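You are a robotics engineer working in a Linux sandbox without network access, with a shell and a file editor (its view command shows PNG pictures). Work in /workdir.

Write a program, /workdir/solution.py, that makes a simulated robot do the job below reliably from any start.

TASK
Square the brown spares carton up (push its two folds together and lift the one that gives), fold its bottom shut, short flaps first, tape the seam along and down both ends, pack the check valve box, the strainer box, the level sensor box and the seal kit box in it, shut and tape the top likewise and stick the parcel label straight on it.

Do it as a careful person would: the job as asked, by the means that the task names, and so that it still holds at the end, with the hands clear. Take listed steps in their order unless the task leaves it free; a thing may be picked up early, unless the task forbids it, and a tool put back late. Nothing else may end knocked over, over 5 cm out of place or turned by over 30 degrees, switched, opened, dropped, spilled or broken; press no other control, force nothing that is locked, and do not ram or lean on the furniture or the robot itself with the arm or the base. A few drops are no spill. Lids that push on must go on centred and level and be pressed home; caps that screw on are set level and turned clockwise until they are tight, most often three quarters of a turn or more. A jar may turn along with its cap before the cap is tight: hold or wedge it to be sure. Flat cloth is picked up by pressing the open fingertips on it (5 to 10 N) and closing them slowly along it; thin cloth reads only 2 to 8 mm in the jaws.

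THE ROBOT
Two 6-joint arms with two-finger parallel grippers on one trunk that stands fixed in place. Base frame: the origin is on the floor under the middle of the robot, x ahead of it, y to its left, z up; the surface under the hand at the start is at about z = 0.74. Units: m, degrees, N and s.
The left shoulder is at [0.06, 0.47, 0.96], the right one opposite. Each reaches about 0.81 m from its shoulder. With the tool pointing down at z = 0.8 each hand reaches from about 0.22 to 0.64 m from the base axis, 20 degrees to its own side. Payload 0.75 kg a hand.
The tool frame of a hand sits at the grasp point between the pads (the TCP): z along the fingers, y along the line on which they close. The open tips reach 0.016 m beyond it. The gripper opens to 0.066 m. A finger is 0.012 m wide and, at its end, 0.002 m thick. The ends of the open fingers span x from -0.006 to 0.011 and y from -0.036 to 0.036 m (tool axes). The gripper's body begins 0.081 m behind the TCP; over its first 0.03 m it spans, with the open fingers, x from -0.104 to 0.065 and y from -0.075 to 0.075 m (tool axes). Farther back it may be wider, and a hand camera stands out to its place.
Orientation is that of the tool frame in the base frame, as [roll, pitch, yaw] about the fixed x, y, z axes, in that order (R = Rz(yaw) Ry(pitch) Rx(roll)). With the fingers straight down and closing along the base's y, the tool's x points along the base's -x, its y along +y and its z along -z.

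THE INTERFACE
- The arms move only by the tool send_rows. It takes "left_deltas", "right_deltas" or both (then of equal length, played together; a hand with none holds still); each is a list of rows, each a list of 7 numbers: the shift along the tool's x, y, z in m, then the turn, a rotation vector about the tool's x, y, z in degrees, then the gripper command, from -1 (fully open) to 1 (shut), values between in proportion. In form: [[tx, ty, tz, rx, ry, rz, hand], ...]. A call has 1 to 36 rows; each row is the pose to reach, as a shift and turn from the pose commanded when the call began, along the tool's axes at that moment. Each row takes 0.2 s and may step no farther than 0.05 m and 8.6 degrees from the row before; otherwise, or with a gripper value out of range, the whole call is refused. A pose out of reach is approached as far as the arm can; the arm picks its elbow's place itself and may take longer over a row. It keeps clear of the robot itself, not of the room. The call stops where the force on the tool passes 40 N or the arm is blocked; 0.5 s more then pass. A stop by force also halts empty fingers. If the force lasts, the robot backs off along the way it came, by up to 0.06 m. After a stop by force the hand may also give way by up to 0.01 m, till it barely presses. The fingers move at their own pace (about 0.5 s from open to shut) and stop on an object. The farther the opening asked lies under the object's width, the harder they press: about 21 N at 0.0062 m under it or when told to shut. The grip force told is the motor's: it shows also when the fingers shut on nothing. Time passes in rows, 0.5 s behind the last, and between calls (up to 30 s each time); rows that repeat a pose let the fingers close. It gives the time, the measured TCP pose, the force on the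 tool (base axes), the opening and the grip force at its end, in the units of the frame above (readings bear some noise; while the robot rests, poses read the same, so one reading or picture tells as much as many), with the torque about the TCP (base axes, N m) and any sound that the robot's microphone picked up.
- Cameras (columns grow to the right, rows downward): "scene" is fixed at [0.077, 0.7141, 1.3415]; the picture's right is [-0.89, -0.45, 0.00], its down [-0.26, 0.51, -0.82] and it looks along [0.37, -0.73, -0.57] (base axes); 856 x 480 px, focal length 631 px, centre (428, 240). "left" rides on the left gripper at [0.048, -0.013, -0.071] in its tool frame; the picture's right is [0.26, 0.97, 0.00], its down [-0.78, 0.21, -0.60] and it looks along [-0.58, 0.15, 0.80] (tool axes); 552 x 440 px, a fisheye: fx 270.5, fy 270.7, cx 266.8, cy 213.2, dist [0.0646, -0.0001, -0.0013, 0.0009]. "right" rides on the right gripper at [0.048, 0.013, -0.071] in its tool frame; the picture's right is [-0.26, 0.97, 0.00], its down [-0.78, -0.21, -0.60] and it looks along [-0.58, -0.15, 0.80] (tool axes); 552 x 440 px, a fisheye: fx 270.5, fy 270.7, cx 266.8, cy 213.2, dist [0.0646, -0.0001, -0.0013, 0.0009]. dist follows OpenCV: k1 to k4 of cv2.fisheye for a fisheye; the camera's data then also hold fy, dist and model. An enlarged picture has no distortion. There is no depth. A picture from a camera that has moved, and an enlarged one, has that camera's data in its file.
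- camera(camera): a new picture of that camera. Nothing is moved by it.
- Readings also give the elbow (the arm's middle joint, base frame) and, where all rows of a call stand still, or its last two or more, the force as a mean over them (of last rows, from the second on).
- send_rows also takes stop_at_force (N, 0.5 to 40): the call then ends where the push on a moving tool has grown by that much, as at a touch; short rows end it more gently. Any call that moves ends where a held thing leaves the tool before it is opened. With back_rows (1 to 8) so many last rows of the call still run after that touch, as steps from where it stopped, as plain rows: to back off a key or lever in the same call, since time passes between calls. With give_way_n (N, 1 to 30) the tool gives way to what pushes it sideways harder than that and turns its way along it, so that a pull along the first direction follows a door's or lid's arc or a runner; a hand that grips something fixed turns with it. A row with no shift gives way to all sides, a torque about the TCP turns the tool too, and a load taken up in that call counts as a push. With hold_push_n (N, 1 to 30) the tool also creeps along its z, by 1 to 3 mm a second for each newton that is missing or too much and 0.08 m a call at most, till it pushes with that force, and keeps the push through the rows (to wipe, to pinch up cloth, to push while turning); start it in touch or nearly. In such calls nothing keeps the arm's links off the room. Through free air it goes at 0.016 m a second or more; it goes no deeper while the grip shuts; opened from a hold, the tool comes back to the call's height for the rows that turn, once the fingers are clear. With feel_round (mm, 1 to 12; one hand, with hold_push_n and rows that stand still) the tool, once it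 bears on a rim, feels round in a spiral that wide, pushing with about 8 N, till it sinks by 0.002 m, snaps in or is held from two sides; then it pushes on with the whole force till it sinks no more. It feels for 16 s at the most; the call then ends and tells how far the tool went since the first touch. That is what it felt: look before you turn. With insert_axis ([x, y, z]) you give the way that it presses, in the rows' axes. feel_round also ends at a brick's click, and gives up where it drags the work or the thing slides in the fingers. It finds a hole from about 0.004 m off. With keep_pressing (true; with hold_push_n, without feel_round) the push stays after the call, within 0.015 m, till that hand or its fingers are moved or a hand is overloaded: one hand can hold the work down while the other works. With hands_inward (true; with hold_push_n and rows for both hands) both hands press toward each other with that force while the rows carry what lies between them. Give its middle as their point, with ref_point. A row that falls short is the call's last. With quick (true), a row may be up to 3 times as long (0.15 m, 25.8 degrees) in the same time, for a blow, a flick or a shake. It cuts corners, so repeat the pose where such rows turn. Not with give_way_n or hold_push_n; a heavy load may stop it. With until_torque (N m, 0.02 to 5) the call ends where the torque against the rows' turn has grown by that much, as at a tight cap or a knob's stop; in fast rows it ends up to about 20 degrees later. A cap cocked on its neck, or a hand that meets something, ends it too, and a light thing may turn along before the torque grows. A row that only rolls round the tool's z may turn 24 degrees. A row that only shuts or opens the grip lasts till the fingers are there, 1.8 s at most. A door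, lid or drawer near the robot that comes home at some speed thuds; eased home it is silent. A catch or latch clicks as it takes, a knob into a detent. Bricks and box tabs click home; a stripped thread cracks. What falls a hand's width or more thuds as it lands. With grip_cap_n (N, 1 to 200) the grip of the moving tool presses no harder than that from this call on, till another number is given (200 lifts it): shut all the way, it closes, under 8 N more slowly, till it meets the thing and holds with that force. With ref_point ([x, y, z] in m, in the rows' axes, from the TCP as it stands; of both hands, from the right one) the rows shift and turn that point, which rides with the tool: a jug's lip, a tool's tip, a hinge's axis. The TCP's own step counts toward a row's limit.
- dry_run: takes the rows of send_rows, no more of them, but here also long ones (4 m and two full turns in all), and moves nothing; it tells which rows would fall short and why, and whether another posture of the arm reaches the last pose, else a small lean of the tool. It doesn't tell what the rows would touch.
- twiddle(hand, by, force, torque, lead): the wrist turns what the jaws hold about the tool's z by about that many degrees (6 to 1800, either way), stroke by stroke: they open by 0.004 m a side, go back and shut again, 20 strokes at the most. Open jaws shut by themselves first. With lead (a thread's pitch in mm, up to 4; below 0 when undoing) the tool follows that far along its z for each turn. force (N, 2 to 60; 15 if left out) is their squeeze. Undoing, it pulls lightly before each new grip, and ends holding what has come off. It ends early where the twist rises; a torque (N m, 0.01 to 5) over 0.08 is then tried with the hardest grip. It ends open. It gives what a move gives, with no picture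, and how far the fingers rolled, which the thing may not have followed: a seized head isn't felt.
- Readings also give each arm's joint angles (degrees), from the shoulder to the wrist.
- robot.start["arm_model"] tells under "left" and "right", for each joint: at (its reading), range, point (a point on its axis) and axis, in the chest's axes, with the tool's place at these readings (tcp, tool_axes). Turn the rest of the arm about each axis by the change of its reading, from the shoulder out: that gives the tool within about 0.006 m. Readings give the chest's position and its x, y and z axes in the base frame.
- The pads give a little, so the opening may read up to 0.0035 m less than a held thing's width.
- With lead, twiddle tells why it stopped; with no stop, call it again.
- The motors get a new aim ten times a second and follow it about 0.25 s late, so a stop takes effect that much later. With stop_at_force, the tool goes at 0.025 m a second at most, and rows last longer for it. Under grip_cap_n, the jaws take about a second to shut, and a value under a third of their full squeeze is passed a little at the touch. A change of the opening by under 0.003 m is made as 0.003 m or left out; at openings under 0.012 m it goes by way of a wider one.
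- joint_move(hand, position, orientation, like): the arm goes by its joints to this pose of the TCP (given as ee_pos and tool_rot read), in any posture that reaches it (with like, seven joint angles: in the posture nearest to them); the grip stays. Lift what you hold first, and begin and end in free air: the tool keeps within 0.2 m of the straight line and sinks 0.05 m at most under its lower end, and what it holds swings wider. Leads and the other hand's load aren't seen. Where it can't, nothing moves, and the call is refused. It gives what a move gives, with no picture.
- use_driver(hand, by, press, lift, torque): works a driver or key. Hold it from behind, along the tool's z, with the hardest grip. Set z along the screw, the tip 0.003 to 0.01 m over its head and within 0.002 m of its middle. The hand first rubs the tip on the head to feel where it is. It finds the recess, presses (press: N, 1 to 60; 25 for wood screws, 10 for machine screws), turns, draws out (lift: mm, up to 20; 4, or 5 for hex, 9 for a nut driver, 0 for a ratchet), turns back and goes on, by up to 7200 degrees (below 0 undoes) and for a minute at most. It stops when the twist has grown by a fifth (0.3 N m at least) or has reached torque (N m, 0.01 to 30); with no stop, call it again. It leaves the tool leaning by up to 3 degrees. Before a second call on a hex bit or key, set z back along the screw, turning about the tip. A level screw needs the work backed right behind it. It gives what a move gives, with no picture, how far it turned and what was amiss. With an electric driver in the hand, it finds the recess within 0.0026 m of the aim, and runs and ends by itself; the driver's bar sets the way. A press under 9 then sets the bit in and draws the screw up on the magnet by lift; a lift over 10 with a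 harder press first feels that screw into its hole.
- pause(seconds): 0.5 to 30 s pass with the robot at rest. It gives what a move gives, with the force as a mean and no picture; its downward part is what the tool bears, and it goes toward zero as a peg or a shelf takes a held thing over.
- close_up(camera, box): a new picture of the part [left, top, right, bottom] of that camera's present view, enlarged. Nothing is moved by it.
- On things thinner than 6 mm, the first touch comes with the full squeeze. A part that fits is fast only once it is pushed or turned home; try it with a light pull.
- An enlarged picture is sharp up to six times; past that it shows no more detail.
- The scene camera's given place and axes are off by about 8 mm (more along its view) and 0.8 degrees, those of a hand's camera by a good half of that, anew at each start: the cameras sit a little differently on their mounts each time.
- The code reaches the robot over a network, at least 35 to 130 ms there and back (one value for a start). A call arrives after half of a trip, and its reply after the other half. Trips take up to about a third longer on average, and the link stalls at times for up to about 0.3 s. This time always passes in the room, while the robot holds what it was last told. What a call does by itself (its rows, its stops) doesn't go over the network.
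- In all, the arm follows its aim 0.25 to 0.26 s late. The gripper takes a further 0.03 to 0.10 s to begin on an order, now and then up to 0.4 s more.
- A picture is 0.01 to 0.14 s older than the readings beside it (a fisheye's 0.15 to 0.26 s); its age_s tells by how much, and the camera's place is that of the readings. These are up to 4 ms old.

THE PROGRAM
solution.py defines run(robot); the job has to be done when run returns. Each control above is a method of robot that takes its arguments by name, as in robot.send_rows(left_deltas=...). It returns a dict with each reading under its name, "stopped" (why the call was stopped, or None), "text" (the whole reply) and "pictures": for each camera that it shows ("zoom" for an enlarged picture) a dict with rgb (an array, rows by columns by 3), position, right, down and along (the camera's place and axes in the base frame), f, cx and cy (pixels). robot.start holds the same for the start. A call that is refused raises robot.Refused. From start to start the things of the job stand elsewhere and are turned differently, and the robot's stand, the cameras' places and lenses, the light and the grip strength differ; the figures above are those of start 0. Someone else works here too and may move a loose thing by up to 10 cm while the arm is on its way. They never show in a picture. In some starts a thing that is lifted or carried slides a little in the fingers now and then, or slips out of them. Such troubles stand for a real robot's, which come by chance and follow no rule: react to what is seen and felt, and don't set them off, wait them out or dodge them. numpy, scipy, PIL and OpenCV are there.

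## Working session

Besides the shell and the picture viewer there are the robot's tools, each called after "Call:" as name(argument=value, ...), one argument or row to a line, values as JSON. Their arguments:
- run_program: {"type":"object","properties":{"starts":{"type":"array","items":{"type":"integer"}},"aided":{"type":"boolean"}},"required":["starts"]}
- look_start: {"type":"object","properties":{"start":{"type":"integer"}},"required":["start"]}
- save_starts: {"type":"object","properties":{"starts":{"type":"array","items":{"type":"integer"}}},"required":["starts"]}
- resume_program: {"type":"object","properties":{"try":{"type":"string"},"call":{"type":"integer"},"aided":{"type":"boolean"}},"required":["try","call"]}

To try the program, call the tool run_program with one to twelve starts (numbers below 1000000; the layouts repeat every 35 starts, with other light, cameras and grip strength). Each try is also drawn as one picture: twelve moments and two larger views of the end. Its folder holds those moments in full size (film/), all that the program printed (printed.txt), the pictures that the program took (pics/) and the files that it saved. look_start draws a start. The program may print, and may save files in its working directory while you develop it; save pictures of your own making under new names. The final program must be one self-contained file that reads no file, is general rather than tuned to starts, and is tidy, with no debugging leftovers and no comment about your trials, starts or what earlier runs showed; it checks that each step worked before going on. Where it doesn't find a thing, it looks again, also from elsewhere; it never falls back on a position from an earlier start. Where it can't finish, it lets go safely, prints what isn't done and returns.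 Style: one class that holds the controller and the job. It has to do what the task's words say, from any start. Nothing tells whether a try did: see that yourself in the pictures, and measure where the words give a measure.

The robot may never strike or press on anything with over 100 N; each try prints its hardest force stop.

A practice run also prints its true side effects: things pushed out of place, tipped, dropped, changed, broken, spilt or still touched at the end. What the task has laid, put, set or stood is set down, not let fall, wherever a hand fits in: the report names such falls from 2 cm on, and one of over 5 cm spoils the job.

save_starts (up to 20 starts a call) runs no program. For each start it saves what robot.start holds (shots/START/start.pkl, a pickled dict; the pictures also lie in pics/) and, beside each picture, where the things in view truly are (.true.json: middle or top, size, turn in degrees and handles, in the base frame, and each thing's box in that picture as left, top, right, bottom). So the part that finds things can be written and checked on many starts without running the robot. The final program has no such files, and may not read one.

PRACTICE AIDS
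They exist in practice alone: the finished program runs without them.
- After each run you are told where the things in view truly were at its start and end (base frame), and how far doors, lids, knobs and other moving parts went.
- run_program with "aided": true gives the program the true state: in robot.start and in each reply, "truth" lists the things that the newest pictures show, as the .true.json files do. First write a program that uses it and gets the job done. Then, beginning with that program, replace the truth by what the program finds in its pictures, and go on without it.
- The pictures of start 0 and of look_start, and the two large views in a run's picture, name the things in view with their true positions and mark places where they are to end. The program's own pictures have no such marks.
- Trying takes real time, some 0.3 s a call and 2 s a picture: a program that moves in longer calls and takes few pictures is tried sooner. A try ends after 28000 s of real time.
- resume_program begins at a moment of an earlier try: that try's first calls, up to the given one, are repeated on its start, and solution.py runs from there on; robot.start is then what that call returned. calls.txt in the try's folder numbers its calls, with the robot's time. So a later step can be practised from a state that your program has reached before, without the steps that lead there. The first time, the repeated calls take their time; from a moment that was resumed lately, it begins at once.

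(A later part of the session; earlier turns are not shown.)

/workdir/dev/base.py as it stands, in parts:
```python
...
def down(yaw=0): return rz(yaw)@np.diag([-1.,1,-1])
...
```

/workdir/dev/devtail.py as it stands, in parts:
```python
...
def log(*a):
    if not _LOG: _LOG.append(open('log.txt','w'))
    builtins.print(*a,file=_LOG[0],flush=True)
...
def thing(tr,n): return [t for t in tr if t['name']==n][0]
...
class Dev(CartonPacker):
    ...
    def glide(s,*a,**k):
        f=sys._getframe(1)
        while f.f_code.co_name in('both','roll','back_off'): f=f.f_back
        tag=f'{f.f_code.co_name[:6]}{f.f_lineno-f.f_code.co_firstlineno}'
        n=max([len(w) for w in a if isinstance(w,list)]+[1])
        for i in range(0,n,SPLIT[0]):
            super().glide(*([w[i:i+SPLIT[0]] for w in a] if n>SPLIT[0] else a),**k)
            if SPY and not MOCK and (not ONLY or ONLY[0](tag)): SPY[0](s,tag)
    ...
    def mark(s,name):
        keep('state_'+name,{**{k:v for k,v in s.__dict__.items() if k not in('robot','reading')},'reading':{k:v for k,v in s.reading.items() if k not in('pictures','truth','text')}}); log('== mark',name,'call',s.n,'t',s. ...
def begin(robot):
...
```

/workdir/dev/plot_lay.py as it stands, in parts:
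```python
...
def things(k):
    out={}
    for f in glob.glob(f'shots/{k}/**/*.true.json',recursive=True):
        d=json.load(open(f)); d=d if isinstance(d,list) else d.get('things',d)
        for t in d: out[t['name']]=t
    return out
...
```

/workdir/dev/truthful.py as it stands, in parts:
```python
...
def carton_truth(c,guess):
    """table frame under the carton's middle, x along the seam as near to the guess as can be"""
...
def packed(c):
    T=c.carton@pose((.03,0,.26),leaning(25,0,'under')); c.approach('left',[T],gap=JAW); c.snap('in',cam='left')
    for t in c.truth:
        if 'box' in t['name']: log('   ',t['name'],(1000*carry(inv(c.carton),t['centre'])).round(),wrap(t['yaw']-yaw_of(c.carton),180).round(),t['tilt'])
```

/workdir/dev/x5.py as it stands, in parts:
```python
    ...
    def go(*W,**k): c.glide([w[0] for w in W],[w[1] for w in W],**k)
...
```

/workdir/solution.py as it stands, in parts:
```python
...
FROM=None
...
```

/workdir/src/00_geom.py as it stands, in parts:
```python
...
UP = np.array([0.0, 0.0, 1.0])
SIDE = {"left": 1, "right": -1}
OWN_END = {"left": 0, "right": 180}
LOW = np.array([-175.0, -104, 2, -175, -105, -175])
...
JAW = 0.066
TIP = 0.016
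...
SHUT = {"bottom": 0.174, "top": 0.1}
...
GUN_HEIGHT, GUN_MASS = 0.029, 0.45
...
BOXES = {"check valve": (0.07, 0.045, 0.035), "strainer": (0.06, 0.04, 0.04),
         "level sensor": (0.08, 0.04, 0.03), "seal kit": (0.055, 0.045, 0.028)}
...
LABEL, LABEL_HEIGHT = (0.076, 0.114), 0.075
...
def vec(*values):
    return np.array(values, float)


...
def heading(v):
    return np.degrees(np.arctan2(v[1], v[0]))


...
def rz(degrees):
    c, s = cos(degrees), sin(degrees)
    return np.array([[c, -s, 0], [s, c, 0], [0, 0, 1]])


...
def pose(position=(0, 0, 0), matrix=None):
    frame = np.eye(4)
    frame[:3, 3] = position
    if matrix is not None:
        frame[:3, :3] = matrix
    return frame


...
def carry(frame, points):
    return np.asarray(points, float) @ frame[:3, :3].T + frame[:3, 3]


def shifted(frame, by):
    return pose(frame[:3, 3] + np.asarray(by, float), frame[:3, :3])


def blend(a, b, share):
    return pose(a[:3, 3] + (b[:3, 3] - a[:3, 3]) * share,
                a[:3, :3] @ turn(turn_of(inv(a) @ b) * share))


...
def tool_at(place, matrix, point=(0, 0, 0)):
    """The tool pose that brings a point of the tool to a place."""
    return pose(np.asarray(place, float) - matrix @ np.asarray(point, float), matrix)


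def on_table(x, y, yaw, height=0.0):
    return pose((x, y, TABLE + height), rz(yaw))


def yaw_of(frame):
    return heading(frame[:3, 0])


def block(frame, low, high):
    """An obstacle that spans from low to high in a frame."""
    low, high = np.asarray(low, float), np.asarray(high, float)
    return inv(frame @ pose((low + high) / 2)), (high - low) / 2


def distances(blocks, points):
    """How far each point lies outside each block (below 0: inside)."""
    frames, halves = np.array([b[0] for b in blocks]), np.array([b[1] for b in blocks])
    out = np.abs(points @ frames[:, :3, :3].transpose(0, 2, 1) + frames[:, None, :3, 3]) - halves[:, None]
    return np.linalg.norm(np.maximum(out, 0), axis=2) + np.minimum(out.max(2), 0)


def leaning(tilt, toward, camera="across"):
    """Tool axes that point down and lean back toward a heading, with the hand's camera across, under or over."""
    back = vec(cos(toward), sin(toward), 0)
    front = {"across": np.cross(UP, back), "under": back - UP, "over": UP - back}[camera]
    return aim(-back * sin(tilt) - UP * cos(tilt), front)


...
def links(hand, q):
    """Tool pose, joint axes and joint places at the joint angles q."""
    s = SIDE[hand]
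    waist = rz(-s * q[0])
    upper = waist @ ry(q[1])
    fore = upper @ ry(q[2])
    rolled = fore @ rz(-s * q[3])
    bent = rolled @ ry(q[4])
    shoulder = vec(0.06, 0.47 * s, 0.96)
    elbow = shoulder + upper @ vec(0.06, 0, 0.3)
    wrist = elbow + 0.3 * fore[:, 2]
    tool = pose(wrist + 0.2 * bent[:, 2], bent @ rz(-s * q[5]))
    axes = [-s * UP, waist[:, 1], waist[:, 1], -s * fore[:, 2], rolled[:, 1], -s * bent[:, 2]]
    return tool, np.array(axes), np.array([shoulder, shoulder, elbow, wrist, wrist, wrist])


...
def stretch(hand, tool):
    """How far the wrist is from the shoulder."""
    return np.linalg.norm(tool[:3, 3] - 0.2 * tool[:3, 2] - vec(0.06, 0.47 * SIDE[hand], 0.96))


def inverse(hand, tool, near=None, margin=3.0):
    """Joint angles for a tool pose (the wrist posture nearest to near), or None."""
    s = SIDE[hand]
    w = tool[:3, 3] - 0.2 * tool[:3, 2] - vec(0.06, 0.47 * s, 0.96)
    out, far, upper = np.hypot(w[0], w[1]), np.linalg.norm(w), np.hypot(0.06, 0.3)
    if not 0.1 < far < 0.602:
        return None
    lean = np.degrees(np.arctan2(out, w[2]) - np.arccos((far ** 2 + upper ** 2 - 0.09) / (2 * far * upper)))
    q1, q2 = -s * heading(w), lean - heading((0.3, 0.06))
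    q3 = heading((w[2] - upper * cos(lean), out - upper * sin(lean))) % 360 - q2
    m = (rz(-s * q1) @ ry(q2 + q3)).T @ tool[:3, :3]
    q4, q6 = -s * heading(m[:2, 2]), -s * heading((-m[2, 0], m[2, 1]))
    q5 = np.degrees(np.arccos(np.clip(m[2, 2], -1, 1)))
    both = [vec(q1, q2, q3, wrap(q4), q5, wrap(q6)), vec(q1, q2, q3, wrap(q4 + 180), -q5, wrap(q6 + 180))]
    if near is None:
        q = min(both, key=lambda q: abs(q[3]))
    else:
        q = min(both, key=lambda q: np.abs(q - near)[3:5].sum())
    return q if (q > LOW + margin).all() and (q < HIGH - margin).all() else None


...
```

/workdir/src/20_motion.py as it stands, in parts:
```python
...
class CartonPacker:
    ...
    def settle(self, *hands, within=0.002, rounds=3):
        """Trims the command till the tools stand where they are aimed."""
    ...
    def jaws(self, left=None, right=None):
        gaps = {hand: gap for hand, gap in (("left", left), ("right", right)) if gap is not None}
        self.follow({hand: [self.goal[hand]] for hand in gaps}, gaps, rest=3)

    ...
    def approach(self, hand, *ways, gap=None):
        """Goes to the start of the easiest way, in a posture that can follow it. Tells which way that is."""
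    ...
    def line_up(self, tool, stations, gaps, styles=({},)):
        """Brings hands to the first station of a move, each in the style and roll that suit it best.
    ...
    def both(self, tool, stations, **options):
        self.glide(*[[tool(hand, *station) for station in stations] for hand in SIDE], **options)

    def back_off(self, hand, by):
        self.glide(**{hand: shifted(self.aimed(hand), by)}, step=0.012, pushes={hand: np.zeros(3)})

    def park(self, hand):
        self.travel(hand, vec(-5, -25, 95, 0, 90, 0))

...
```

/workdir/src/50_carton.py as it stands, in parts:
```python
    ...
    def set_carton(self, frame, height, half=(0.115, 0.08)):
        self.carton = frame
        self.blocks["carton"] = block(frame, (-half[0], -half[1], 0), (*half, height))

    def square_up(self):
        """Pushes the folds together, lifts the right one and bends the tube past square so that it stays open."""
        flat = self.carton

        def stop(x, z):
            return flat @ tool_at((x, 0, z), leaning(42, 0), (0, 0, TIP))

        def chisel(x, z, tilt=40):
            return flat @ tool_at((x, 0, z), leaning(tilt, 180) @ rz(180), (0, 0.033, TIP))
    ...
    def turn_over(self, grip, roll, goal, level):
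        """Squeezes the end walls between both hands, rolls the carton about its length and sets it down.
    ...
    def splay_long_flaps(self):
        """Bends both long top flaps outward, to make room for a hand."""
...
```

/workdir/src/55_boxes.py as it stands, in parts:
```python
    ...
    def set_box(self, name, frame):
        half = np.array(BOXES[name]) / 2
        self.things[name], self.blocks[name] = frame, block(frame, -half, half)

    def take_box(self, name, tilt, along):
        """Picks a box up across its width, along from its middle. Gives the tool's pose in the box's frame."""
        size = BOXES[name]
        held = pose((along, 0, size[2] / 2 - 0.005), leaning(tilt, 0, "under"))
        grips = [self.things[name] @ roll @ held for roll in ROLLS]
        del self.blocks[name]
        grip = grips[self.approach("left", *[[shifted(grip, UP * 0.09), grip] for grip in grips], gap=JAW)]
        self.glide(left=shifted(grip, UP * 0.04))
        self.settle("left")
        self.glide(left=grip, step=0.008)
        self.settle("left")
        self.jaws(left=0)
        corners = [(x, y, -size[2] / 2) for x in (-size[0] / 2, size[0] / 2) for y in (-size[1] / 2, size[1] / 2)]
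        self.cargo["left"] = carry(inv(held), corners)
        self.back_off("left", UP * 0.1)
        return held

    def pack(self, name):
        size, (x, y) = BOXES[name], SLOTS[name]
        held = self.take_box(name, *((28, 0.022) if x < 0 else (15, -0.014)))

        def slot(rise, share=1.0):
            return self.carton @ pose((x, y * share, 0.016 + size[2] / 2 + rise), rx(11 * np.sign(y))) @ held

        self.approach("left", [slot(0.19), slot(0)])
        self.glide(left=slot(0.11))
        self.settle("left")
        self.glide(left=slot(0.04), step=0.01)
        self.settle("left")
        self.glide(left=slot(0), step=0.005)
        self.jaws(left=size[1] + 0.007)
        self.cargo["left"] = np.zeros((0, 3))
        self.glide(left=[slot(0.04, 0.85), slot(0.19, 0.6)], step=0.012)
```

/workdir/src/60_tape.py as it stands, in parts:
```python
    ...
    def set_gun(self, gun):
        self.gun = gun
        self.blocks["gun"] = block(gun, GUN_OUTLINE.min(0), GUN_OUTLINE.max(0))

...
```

View /workdir/tmp/m.png

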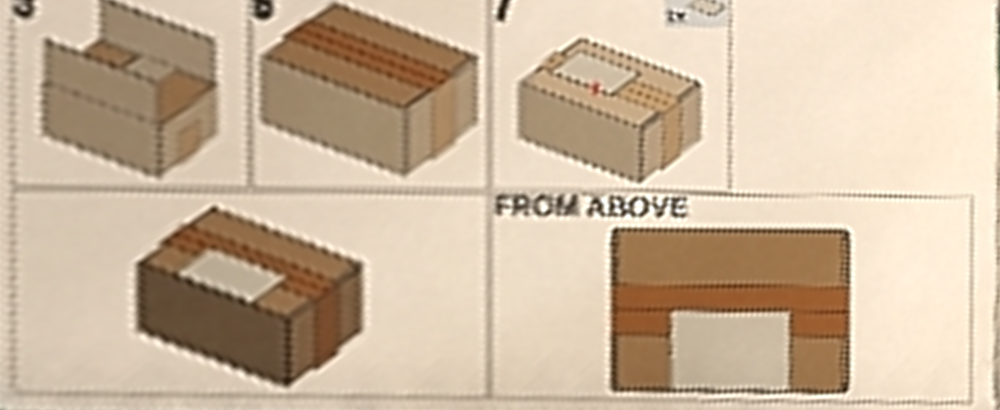

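```bash
cd /workdir && cat > src/45_plan.py <<'E'
    # ---- where to work

    def clearance(self, frame, points, names):
        blocks = [self.blocks[name] for name in names if name in self.blocks]
        return distances(blocks, carry(frame, points)).min() if blocks else 1.0

    def plan_places(self):
        """Chooses where the carton is squared, where it is folded and packed, and where it is taped."""
        fixed, edge, start = ("feeder", "leaflet", "gun"), self.table_edge, self.carton
        sheet, sweep = outline(-0.26, 0.11, 0.125), outline(-0.26, 0.23, 0.125)
        chisel, standing = outline(-0.38, -0.26, 0.04), outline(-0.13, 0.14, 0.1)
        pivot = outline(0.11, 0.26, 0.035)
        at_first = min(0.012, self.clearance(start, sheet, fixed))

        def lack(have, need, scale=0.01):
            return (max(0, need - have) / scale) ** 2

        def from_left(frame, point=(0, 0, 0)):
            return np.linalg.norm(carry(frame, point)[:2] - SHOULDER["left"][:2])

        def flat_cost(frame):
            cost = lack(self.clearance(frame, sweep, fixed), 0.02) + lack(self.clearance(frame, chisel, fixed), 0.03)
            cost += lack(self.clearance(frame, pivot, fixed), 0.015) + lack(0.61, from_left(frame, (0.11, 0, 0)))
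            cost += lack(carry(frame, [(0.11, 0.048, 0), (-0.26, 0.048, 0)])[:, 0].min(), edge + 0.03)
            cost += lack(self.clearance(blend(start, frame, 0.5), sheet, fixed), at_first, 0.005)
            return cost + (np.linalg.norm(frame[:2, 3] - (0.38, -0.1)) / 0.1) ** 2 + ((yaw_of(frame) - 92) / 15) ** 2

        def bench_cost(frame):
            cost = lack(self.clearance(frame, standing, fixed), 0.015) + lack(self.clearance(frame, pivot, fixed), 0.01)
            cost += lack(0.605, from_left(frame)) + lack(frame[0, 3], edge + 0.08)
            return cost + (np.linalg.norm(frame[:2, 3] - (0.37, -0.06)) / 0.1) ** 2 + ((yaw_of(frame) - 100) / 10) ** 2

        places = [on_table(x, y, yaw) for x in np.arange(0.3, 0.47, 0.015) for y in np.arange(-0.2, 0.04, 0.015)
                  for yaw in (78, 86, 93, 100, 107)]
        self.flat_place, self.bench = min(places, key=flat_cost), min(places, key=bench_cost)
        out = np.clip(edge + 0.075, 0.385, 0.41)
        self.tape_place = on_table(out, -0.205 + 0.5 * (out - 0.385), 131)

    def work_area(self):
        """What has to be free of boxes for the carton and the hands."""
        areas = [(blend(self.carton, self.flat_place, share), (-0.26, -0.13), (0.13, 0.13)) for share in (0.3, 0.6)]
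        areas += [(self.flat_place, (-0.26, -0.13), (0.18, 0.13)), (self.flat_place, (0, -0.05), (0.27, 0.05)),
                  (self.bench, (-0.13, -0.125), (0.15, 0.125)), (self.bench, (0, -0.05), (0.24, 0.05)),
                  (self.tape_place, (-0.13, -0.1), (0.15, 0.1))]
        return [block(frame, (*low, 0), (*high, 0.1)) for frame, low, high in areas]

    def free_spot(self, name):
        """A place for a box that is off the work area, clear of other things and easy to reach."""
        size = BOXES[name]
        others = [value for key, value in self.blocks.items() if key not in (name, "table", "stand")]
        area, ring = self.work_area(), outline(-size[0] / 2, size[0] / 2, size[1] / 2, 0)
        fingers = outline(-0.02, 0.02, size[1] / 2 + 0.02, 0)

        def cost(frame):
            points = carry(frame, ring)
            margins = (distances(area, points).min() - 0.01, distances(others, points).min() - 0.03,
                       distances(others, carry(frame, fingers)).min() - 0.025,
                       points[:, 0].min() - self.table_edge - 0.025, self.table_end - points[:, 1].max() - 0.03)
            away = np.linalg.norm(frame[:2, 3] - SHOULDER["left"][:2])
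            return (np.minimum(margins, 0) ** 2).sum() / 0.01 ** 2 + ((away - 0.42) / 0.1) ** 2

        spots = [on_table(x, y, heading(SHOULDER["left"][:2] - (x, y)), size[2] / 2)
                 for x in np.arange(0.26, 0.63, 0.02) for y in np.arange(0.06, 0.6, 0.02)]
        return min(spots, key=cost)

E
python3 - <<'E'
g=open('src/00_geom.py').read()
g=g.replace('''OWN_END =''','''SHOULDER = {hand: np.array([0.06, 0.47 * s, 0.96]) for hand, s in SIDE.items()}
OWN_END =''')
g=g.replace("    shoulder = vec(0.06, 0.47 * s, 0.96)\n","    shoulder = SHOULDER[hand]\n").replace("vec(0.06, 0.47 * SIDE[hand], 0.96)","SHOULDER[hand]").replace("- vec(0.06, 0.47 * s, 0.96)","- SHOULDER[hand]")
g=g.replace('''def leaning(''','''def outline(first, last, half, z=0.02):
    """Points round a rectangle that runs from first to last along x."""
    xs, ys = [np.linspace(a, b, 2 + int((b - a) / 0.025)) for a, b in ((first, last), (-half, half))]
    return np.array([(x, y, z) for x in xs for y in (-half, half)] + [(x, y, z) for x in (first, last) for y in ys])


def leaning(''')
open('src/00_geom.py','w').write(g)
s=open('src/55_boxes.py').read()
s=s.replace('''    def pack(self''','''    def put_box(self, name, frame, held):
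        grip = frame @ held
        self.approach("left", [shifted(grip, UP * 0.1), grip])
        self.glide(left=shifted(grip, UP * 0.025))
        self.settle("left")
        self.glide(left=shifted(grip, UP * 0.001), step=0.005)
        self.jaws(left=BOXES[name][1] + 0.018)
        self.cargo["left"] = np.zeros((0, 3))
        self.back_off("left", UP * 0.08)
        self.set_box(name, frame)

    def in_the_way(self, name):
        size = BOXES[name]
        return distances(self.work_area(), carry(self.things[name], outline(-size[0] / 2, size[0] / 2, size[1] / 2, 0))).min() < 0

    def clear_boxes(self):
        """Moves the boxes that lie where the carton is worked on."""
        for name in sorted(BOXES, key=lambda name: -self.things[name][1, 3]):
            if self.in_the_way(name):
                self.find_box(name)
                spot = self.free_spot(name)
                self.put_box(name, spot, self.take_box(name, 20, 0))

    def pack(self''')
s=s.replace("[[shifted(grip, UP * 0.09), grip] for grip in grips], gap=JAW)]","[[shifted(grip, UP * 0.09), grip] for grip in grips], gap=size[1] + 0.02)]")
s=s.replace('''        held = self.take_box(name, *((28''','''        self.find_box(name)
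        held = self.take_box(name, *((28''')
open('src/55_boxes.py','w').write(s)
s=open('src/50_carton.py').read()
s=s.replace('''    def square_up(self):''','''    def set_flat(self, frame):
        self.carton = frame
        self.blocks["carton"] = block(frame, (-0.26, -0.125, 0), (0.11, 0.125, 0.012))

    def slide_flat(self, goal):
        """Slides the flat carton to the goal under two pressing fingertips."""
        start = self.carton

        def finger(hand, z, share=0.0, tilt=30):
            place = (0.06 if hand == "left" else -0.17, 0.02, z)
            return blend(start, goal, share) @ tool_at(place, leaning(tilt, OWN_END[hand]), (0, 0, TIP))

        sliding = [(0.009, share) for share in np.linspace(0, 1, 5)]
        styles = [{"tilt": tilt} for tilt in (25, 40)]
        finger = self.line_up(finger, [(0.1,), *sliding, (0.07, 1)], dict.fromkeys(SIDE, 0), styles)
        self.both(finger, [(0.025,)])
        self.settle(*SIDE)
        self.both(finger, sliding[:1], step=0.003, pushes=dict.fromkeys(SIDE, -UP * 4))
        self.both(finger, sliding[1:], step=0.007, twist=2)
        self.both(finger, [(0.02, 1), (0.07, 1)], step=0.01, pushes=dict.fromkeys(SIDE, np.zeros(3)))
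        self.set_flat(goal)

    def square_up(self):''')
open('src/50_carton.py','w').write(s)
E
cat > src/65_label.py <<'E'
    # ---- the label

    def set_feeder(self, label, feeder):
        """Both frames have x along the label, toward its free end."""
        self.label, self.feeder = label, feeder
        self.blocks["feeder"] = block(feeder, (-0.06, -0.06, -LABEL_HEIGHT), (0.06, 0.06, 0.002))

    def stick_label(self):
        """Peels the label off by its free end, lays it on the carton along the seam and rubs it down."""
        half, top = LABEL[1] / 2, SHUT["top"]

        def pinch(hand, frame, back=0.0, rise=0.0, tilt=70):
            return frame @ tool_at((half - 0.017 + back, 0, rise), leaning(tilt, 0), (0, 0, TIP))

        spot = self.carton @ pose((0.004, -0.024, top))
        way = [(self.label, 0.06, 0.05), (self.label, 0.035), (self.label,), (self.label, 0.02, 0.09)]
        pinch = self.line_up(pinch, way, {"left": 0.022})
        self.glide(left=pinch("left", *way[1]), step=0.012)
        self.settle("left")
        self.glide(left=pinch("left", self.label), step=0.005)
        self.settle("left")
        self.jaws(left=0)
        self.glide(left=[pinch("left", self.label, 0, 0.02), pinch("left", self.label, 0.02, 0.09)], step=0.005)
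        self.cargo["left"] = np.array([(x, y, 0.11) for x in (-0.038, 0.038) for y in (-0.04, 0.04)])
        self.approach("left", [pinch("left", spot, 0, 0.1), pinch("left", spot)])
        self.settle("left")
        self.glide(left=pinch("left", spot, 0, 0.05))
        self.glide(left=pinch("left", spot, 0, 0.025), step=0.005)
        self.glide(left=pinch("left", spot, 0, 0.006), step=0.005)
        self.cargo["left"] = np.zeros((0, 3))

        def finger(x, y, z):
            return spot @ tool_at((x, y, z), leaning(25, 180, "under"), (0.006, 0, TIP))

        self.approach("right", [finger(-0.03, 0, 0.08), finger(-0.03, 0, 0), finger(0.05, 0, 0)], gap=0.03)
        self.glide(right=finger(-0.03, 0, 0.012))
        self.glide(right=finger(-0.03, 0, 0), step=0.003, pushes={"right": -UP * 6})
        self.jaws(left=0.008)
        self.glide(left=[pinch("left", spot, 0.04, 0.01), pinch("left", spot, 0.08, 0.06)], step=0.005)
        self.glide(right=finger(0.05, 0, 0), step=0.005)
        self.back_off("right", UP * 0.06)

E
cat >> dev/truthful.py <<'E'
Dev.find_box=box_truth
def label_truth(c):
    T={t['name']:t for t in c.truth0}; t=T['parcel label']; L=pose(t['centre'],rz(t['yaw']-90))
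    F=pose((*T['label feeder']['centre'][:2],.815),L[:3,:3]) if 'label feeder' in T else L@pose((-.026,0,0))
    c.set_feeder(L,F); c.blocks.pop('label feeder',None)
def setup14(c):
    c.table_edge,c.table_end=.22,.45; label_truth(c); c.set_gun(on_table(.494,-.589,12,GUN_HEIGHT))
    c.blocks['leaflet']=block(on_table(.8,-.25,-3),(-.11,-.23,0),(.11,.23,.25))
    for t in c.truth0:
        if t['name'].endswith(' box'): c.set_box(t['name'][:-4],pose(t['centre'],rz(t['yaw'])))
    t=thing(c.truth0,'brown spares carton'); K=getattr(c,'carton',None); B=c.blocks.get('carton'); c.set_flat(on_table(*t['centre'][:2],t['yaw']+180)); c.plan_places()
    log('places',[(*F[:2,3].round(3),round(yaw_of(F))) for F in(c.flat_place,c.bench,c.tape_place)])
    if K is not None: c.carton=K; c.blocks['carton']=B
E
cat > dev/y1.py <<'E'
def again(c,h,half=(.115,.08)): c.set_carton(carton_truth(c,c.carton),h,half)
@guarded
def run(robot):
    c=begin(robot); go=[FROM]
    def at(name):
        if go[0]==name or go[0]==1: go[0]=1; return True
    if at('back'):
        setup14(c); c.park('right'); c.clear_boxes(); c.mark('cleared')
    if at('cleared'):
        c.turn_over((0,.117),180,c.bench,.062); c.carton=c.bench; again(c,.175); c.mark('flipped')
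    if at('flipped'):
        SPY[:]=[spy]; c.splay_long_flaps(); SPY[:]=[]; again(c,.175,(.115,.125)); c.park('right'); c.mark('splayed')
    if at('splayed'):
        for n in BOXES:
            ONLY[:]=[lambda t:t.startswith('pack') and int(t[4:])>11]; SPY[:]=[spy]; c.pack(n); SPY[:]=[]; ONLY[:]=[]; again(c,.175,(.115,.125)); packed(c)
        c.mark('packed')
E
./mk dev/y1.py 041_start14 back && time timeout 250 python3 dev/mock.py 14; grep places tmp/mock/log.txt
```

```text
resume call 141
14 ok t=274
places [(np.float64(0.375), np.float64(-0.095), 93), (np.float64(0.36), np.float64(-0.05), 100), (np.float64(0.385), np.float64(-0.205), 131)]
real	0m2.577s
user	0m2.464s
sys	0m0.112s
```

```bash
cd /workdir && ls && ls src dev runs | head -120 && cat dev/y1.py
```

```text
dev
last
lg
lg2
mk
mt
old
pics
runs
shots
solution.py
src
start0
tmp
tools_montage.py
dev:
an.py
an_base.py
an_cal.py
an_cal2.py
an_t4.py
an_t5.py
an_tape.py
an_tape2.py
an_tape3.py
base.py
consts.py
devtail.py
e1.py
e2.py
e3.py
e4.py
e5.py
lay.py
mock.py
plot_lay.py
plot_top.py
truthful.py
x1.py
x10.py
x11.py
x12.py
x13.py
x14.py
x2.py
x3.py
x4.py
x5.py
x6.py
x7.py
x8.py
x9.py
y1.py
y2.py

runs:
003_start10
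004_start10
005_start2
006_start2
007_start10
008_start14
008_start22
008_start30
009_start14
009_start22
010_start14
010_start22
011_start14
011_start22
012_start14
013_start14
014_start14
015_start14
015_start22
015_start30
016_start14
016_start22
016_start30
017_start14
018_start14
019_start14
019_start22
020_start14
021_start14
022_start14
023_start14
024_start14
025_start14
026_start14
027_start14
028_start14
029_start14
030_start14
031_start14
032_start14
033_start14
034_start14
035_start14
036_start14
037_start14
038_start14
039_start14
040_start14
041_start14
042_start14
043_start14

src:
00_geom.py
20_motion.py
45_plan.py
50_carton.py
55_boxes.py
60_tape.py
65_label.py
def again(c,h,half=(.115,.08)): c.set_carton(carton_truth(c,c.carton),h,half)
@guarded
def run(robot):
    c=begin(robot); go=[FROM]
    def at(name):
        if go[0]==name or go[0]==1: go[0]=1; return True
    if at('back'):
        setup14(c); c.park('right'); c.clear_boxes(); c.mark('cleared')
    if at('cleared'):
        c.turn_over((0,.117),180,c.bench,.062); c.carton=c.bench; again(c,.175); c.mark('flipped')
    if at('flipped'):
        SPY[:]=[spy]; c.splay_long_flaps(); SPY[:]=[]; again(c,.175,(.115,.125)); c.park('right'); c.mark('splayed')
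    if at('splayed'):
        for n in BOXES:
            ONLY[:]=[lambda t:t.startswith('pack') and int(t[4:])>11]; SPY[:]=[spy]; c.pack(n); SPY[:]=[]; ONLY[:]=[]; again(c,.175,(.115,.125)); packed(c)
        c.mark('packed')
```

Call:
resume_program(
  try="041_start14",
  call=141,
  aided=true,
)

```text
start 14: the program ran to its end; ended at 427 s after 46 calls; force stops 2, the hardest at 43 N; side effects: pk carton right is still touched; pk carton left is still touched; picture: runs/044_start14/film.png
truly, at the start (base frame, m): brown spares carton middle [0.417, -0.181, 0.742], turned -88.0 degrees; check valve box middle [0.47, 0.027, 0.757], turned -165.0 degrees; brown spares carton inside top [0.375, -0.183, 0.818], turned -88.0 degrees; strainer box middle [0.405, 0.126, 0.76], turned 55.0 degrees; level sensor box middle [0.302, 0.059, 0.755], turned 96.0 degrees; seal kit box middle [0.488, 0.253, 0.754], turned 151.0 degrees; parcel label middle [0.577, 0.062, 0.815], turned -93.0 degrees; brown spares carton left bottom flap middle [0.333, -0.149, 0.748], turned to 0.0 degrees (shut 90.0, open 0.0); brown spares carton left wall middle [0.415, -0.146, 0.748], turned to 2.0 degrees (shut 90.0, open 0.0); brown spares carton front bottom flap middle [0.33, -0.185, 0.742], turned to 0.0 degrees (shut 90.0, open 0.0); brown spares carton left top flap middle [0.498, -0.143, 0.748], turned to 0.0 degrees (shut 90.0, open 0.0); brown spares carton front top flap middle [0.503, -0.178, 0.742], turned to 0.0 degrees (shut 90.0, open 0.0); brown spares carton back bottom flap middle [0.336, -0.334, 0.751], turned to 0.0 degrees (shut 90.0, open 0.0); brown spares carton back wall middle [0.422, -0.331, 0.751], turned to 178.0 degrees (shut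 90.0, open 0.0); brown spares carton back top flap middle [0.508, -0.328, 0.751], turned to 0.0 degrees (shut 90.0, open 0.0); label feeder middle [0.603, 0.061, 0.777], turned -93.0 degrees
truly, at the end (base frame, m): brown spares carton middle [0.436, -0.037, 0.79], turned -83.0 degrees; check valve box middle [0.557, 0.382, 0.757], turned 169.0 degrees; brown spares carton inside top [0.36, -0.046, 0.748], turned -83.0 degrees; strainer box middle [0.459, 0.362, 0.76], turned -15.0 degrees; level sensor box middle [0.376, 0.24, 0.755], turned 143.0 degrees; seal kit box middle [0.488, 0.253, 0.754], turned 151.0 degrees; parcel label middle [0.577, 0.062, 0.815], turned -93.0 degrees; brown spares carton left wall middle [0.347, 0.062, 0.79], turned to 87.5 degrees (shut 90.0, open 0.0); brown spares carton right wall middle [0.373, -0.16, 0.79], turned to 87.5 degrees (shut 90.0, open 0.0); brown spares carton right top flap middle [0.374, -0.16, 0.872], turned to -0.0 degrees (shut 90.0, open 0.0); brown spares carton left top flap middle [0.347, 0.062, 0.872], turned to -0.0 degrees (shut 90.0, open 0.0); brown spares carton left bottom flap middle [0.353, 0.024, 0.746], turned to 89.8 degrees (shut 90.0, open 0.0); brown spares carton right bottom flap middle [0.368, -0.123, 0.746], turned to 89.8 degrees (shut 90.0, open 0.0); brown spares carton back wall middle [0.284, -0.061, 0.79], turned to 92.5 degrees (shut 90.0, open 0.0); brown spares carton front bottom flap middle [0.398, -0.042, 0.742], turned to 90.1 degrees (shut 90.0, open 0.0); brown spares carton back bottom flap middle [0.322, -0.057, 0.742], turned to 90.1 degrees (shut 90.0, open 0.0)
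truly, parts that move: brown spares carton left bottom flap turns from 90 (shut) to 0 (open) degrees: 0 at the start, 0 to 90 on the way, 89.8 at the end; brown spares carton left wall turns from 90 (shut) to 0 (open) degrees: 2 at the start, 2 to 87.5 on the way, 87.5 at the end; brown spares carton front bottom flap turns from 90 (shut) to 0 (open) degrees: 0 at the start, 0 to 90.2 on the way, 90.1 at the end; brown spares carton left top flap turns from 90 (shut) to 0 (open) degrees: 0 at the start, 0 to 0 on the way, -0 at the end; brown spares carton front top flap turns from 90 (shut) to 0 (open) degrees: 0 at the start, -0.3 to 0 on the way, -0.3 at the end; brown spares carton back bottom flap turns from 90 (shut) to 0 (open) degrees: 0 at the start, 0 to 90.3 on the way, 90.1 at the end; brown spares carton back wall turns from 90 (shut) to 0 (open) degrees: 178 at the start, 92.5 to 178 on the way, 92.5 at the end; brown spares carton back top flap turns from 90 (shut) to 0 (open) degrees: 0 at the start, 0 to 0.8 on the way, 0.8 at the end
```

```bash
cd /workdir && cat runs/044_start14/printed.txt | tail -30; ./lg2 044_start14 | tail -70
```

```text
places [(np.float64(0.375), np.float64(-0.095), 93), (np.float64(0.36), np.float64(-0.05), 100), (np.float64(0
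== mark cleared call 177 t 392.3 wall 50
STOP 186 stopped in row 14 (right hand): the force on the tool passed its limit at 43 N (the readin
STOP 187 stopped in row 4 (right hand): the force on the tool passed its limit at 40 N (the reading
FAILED <run_path>.Trouble: stopped in row 4 (right hand): the force on the tool passed its limit at 40 N (the 
```

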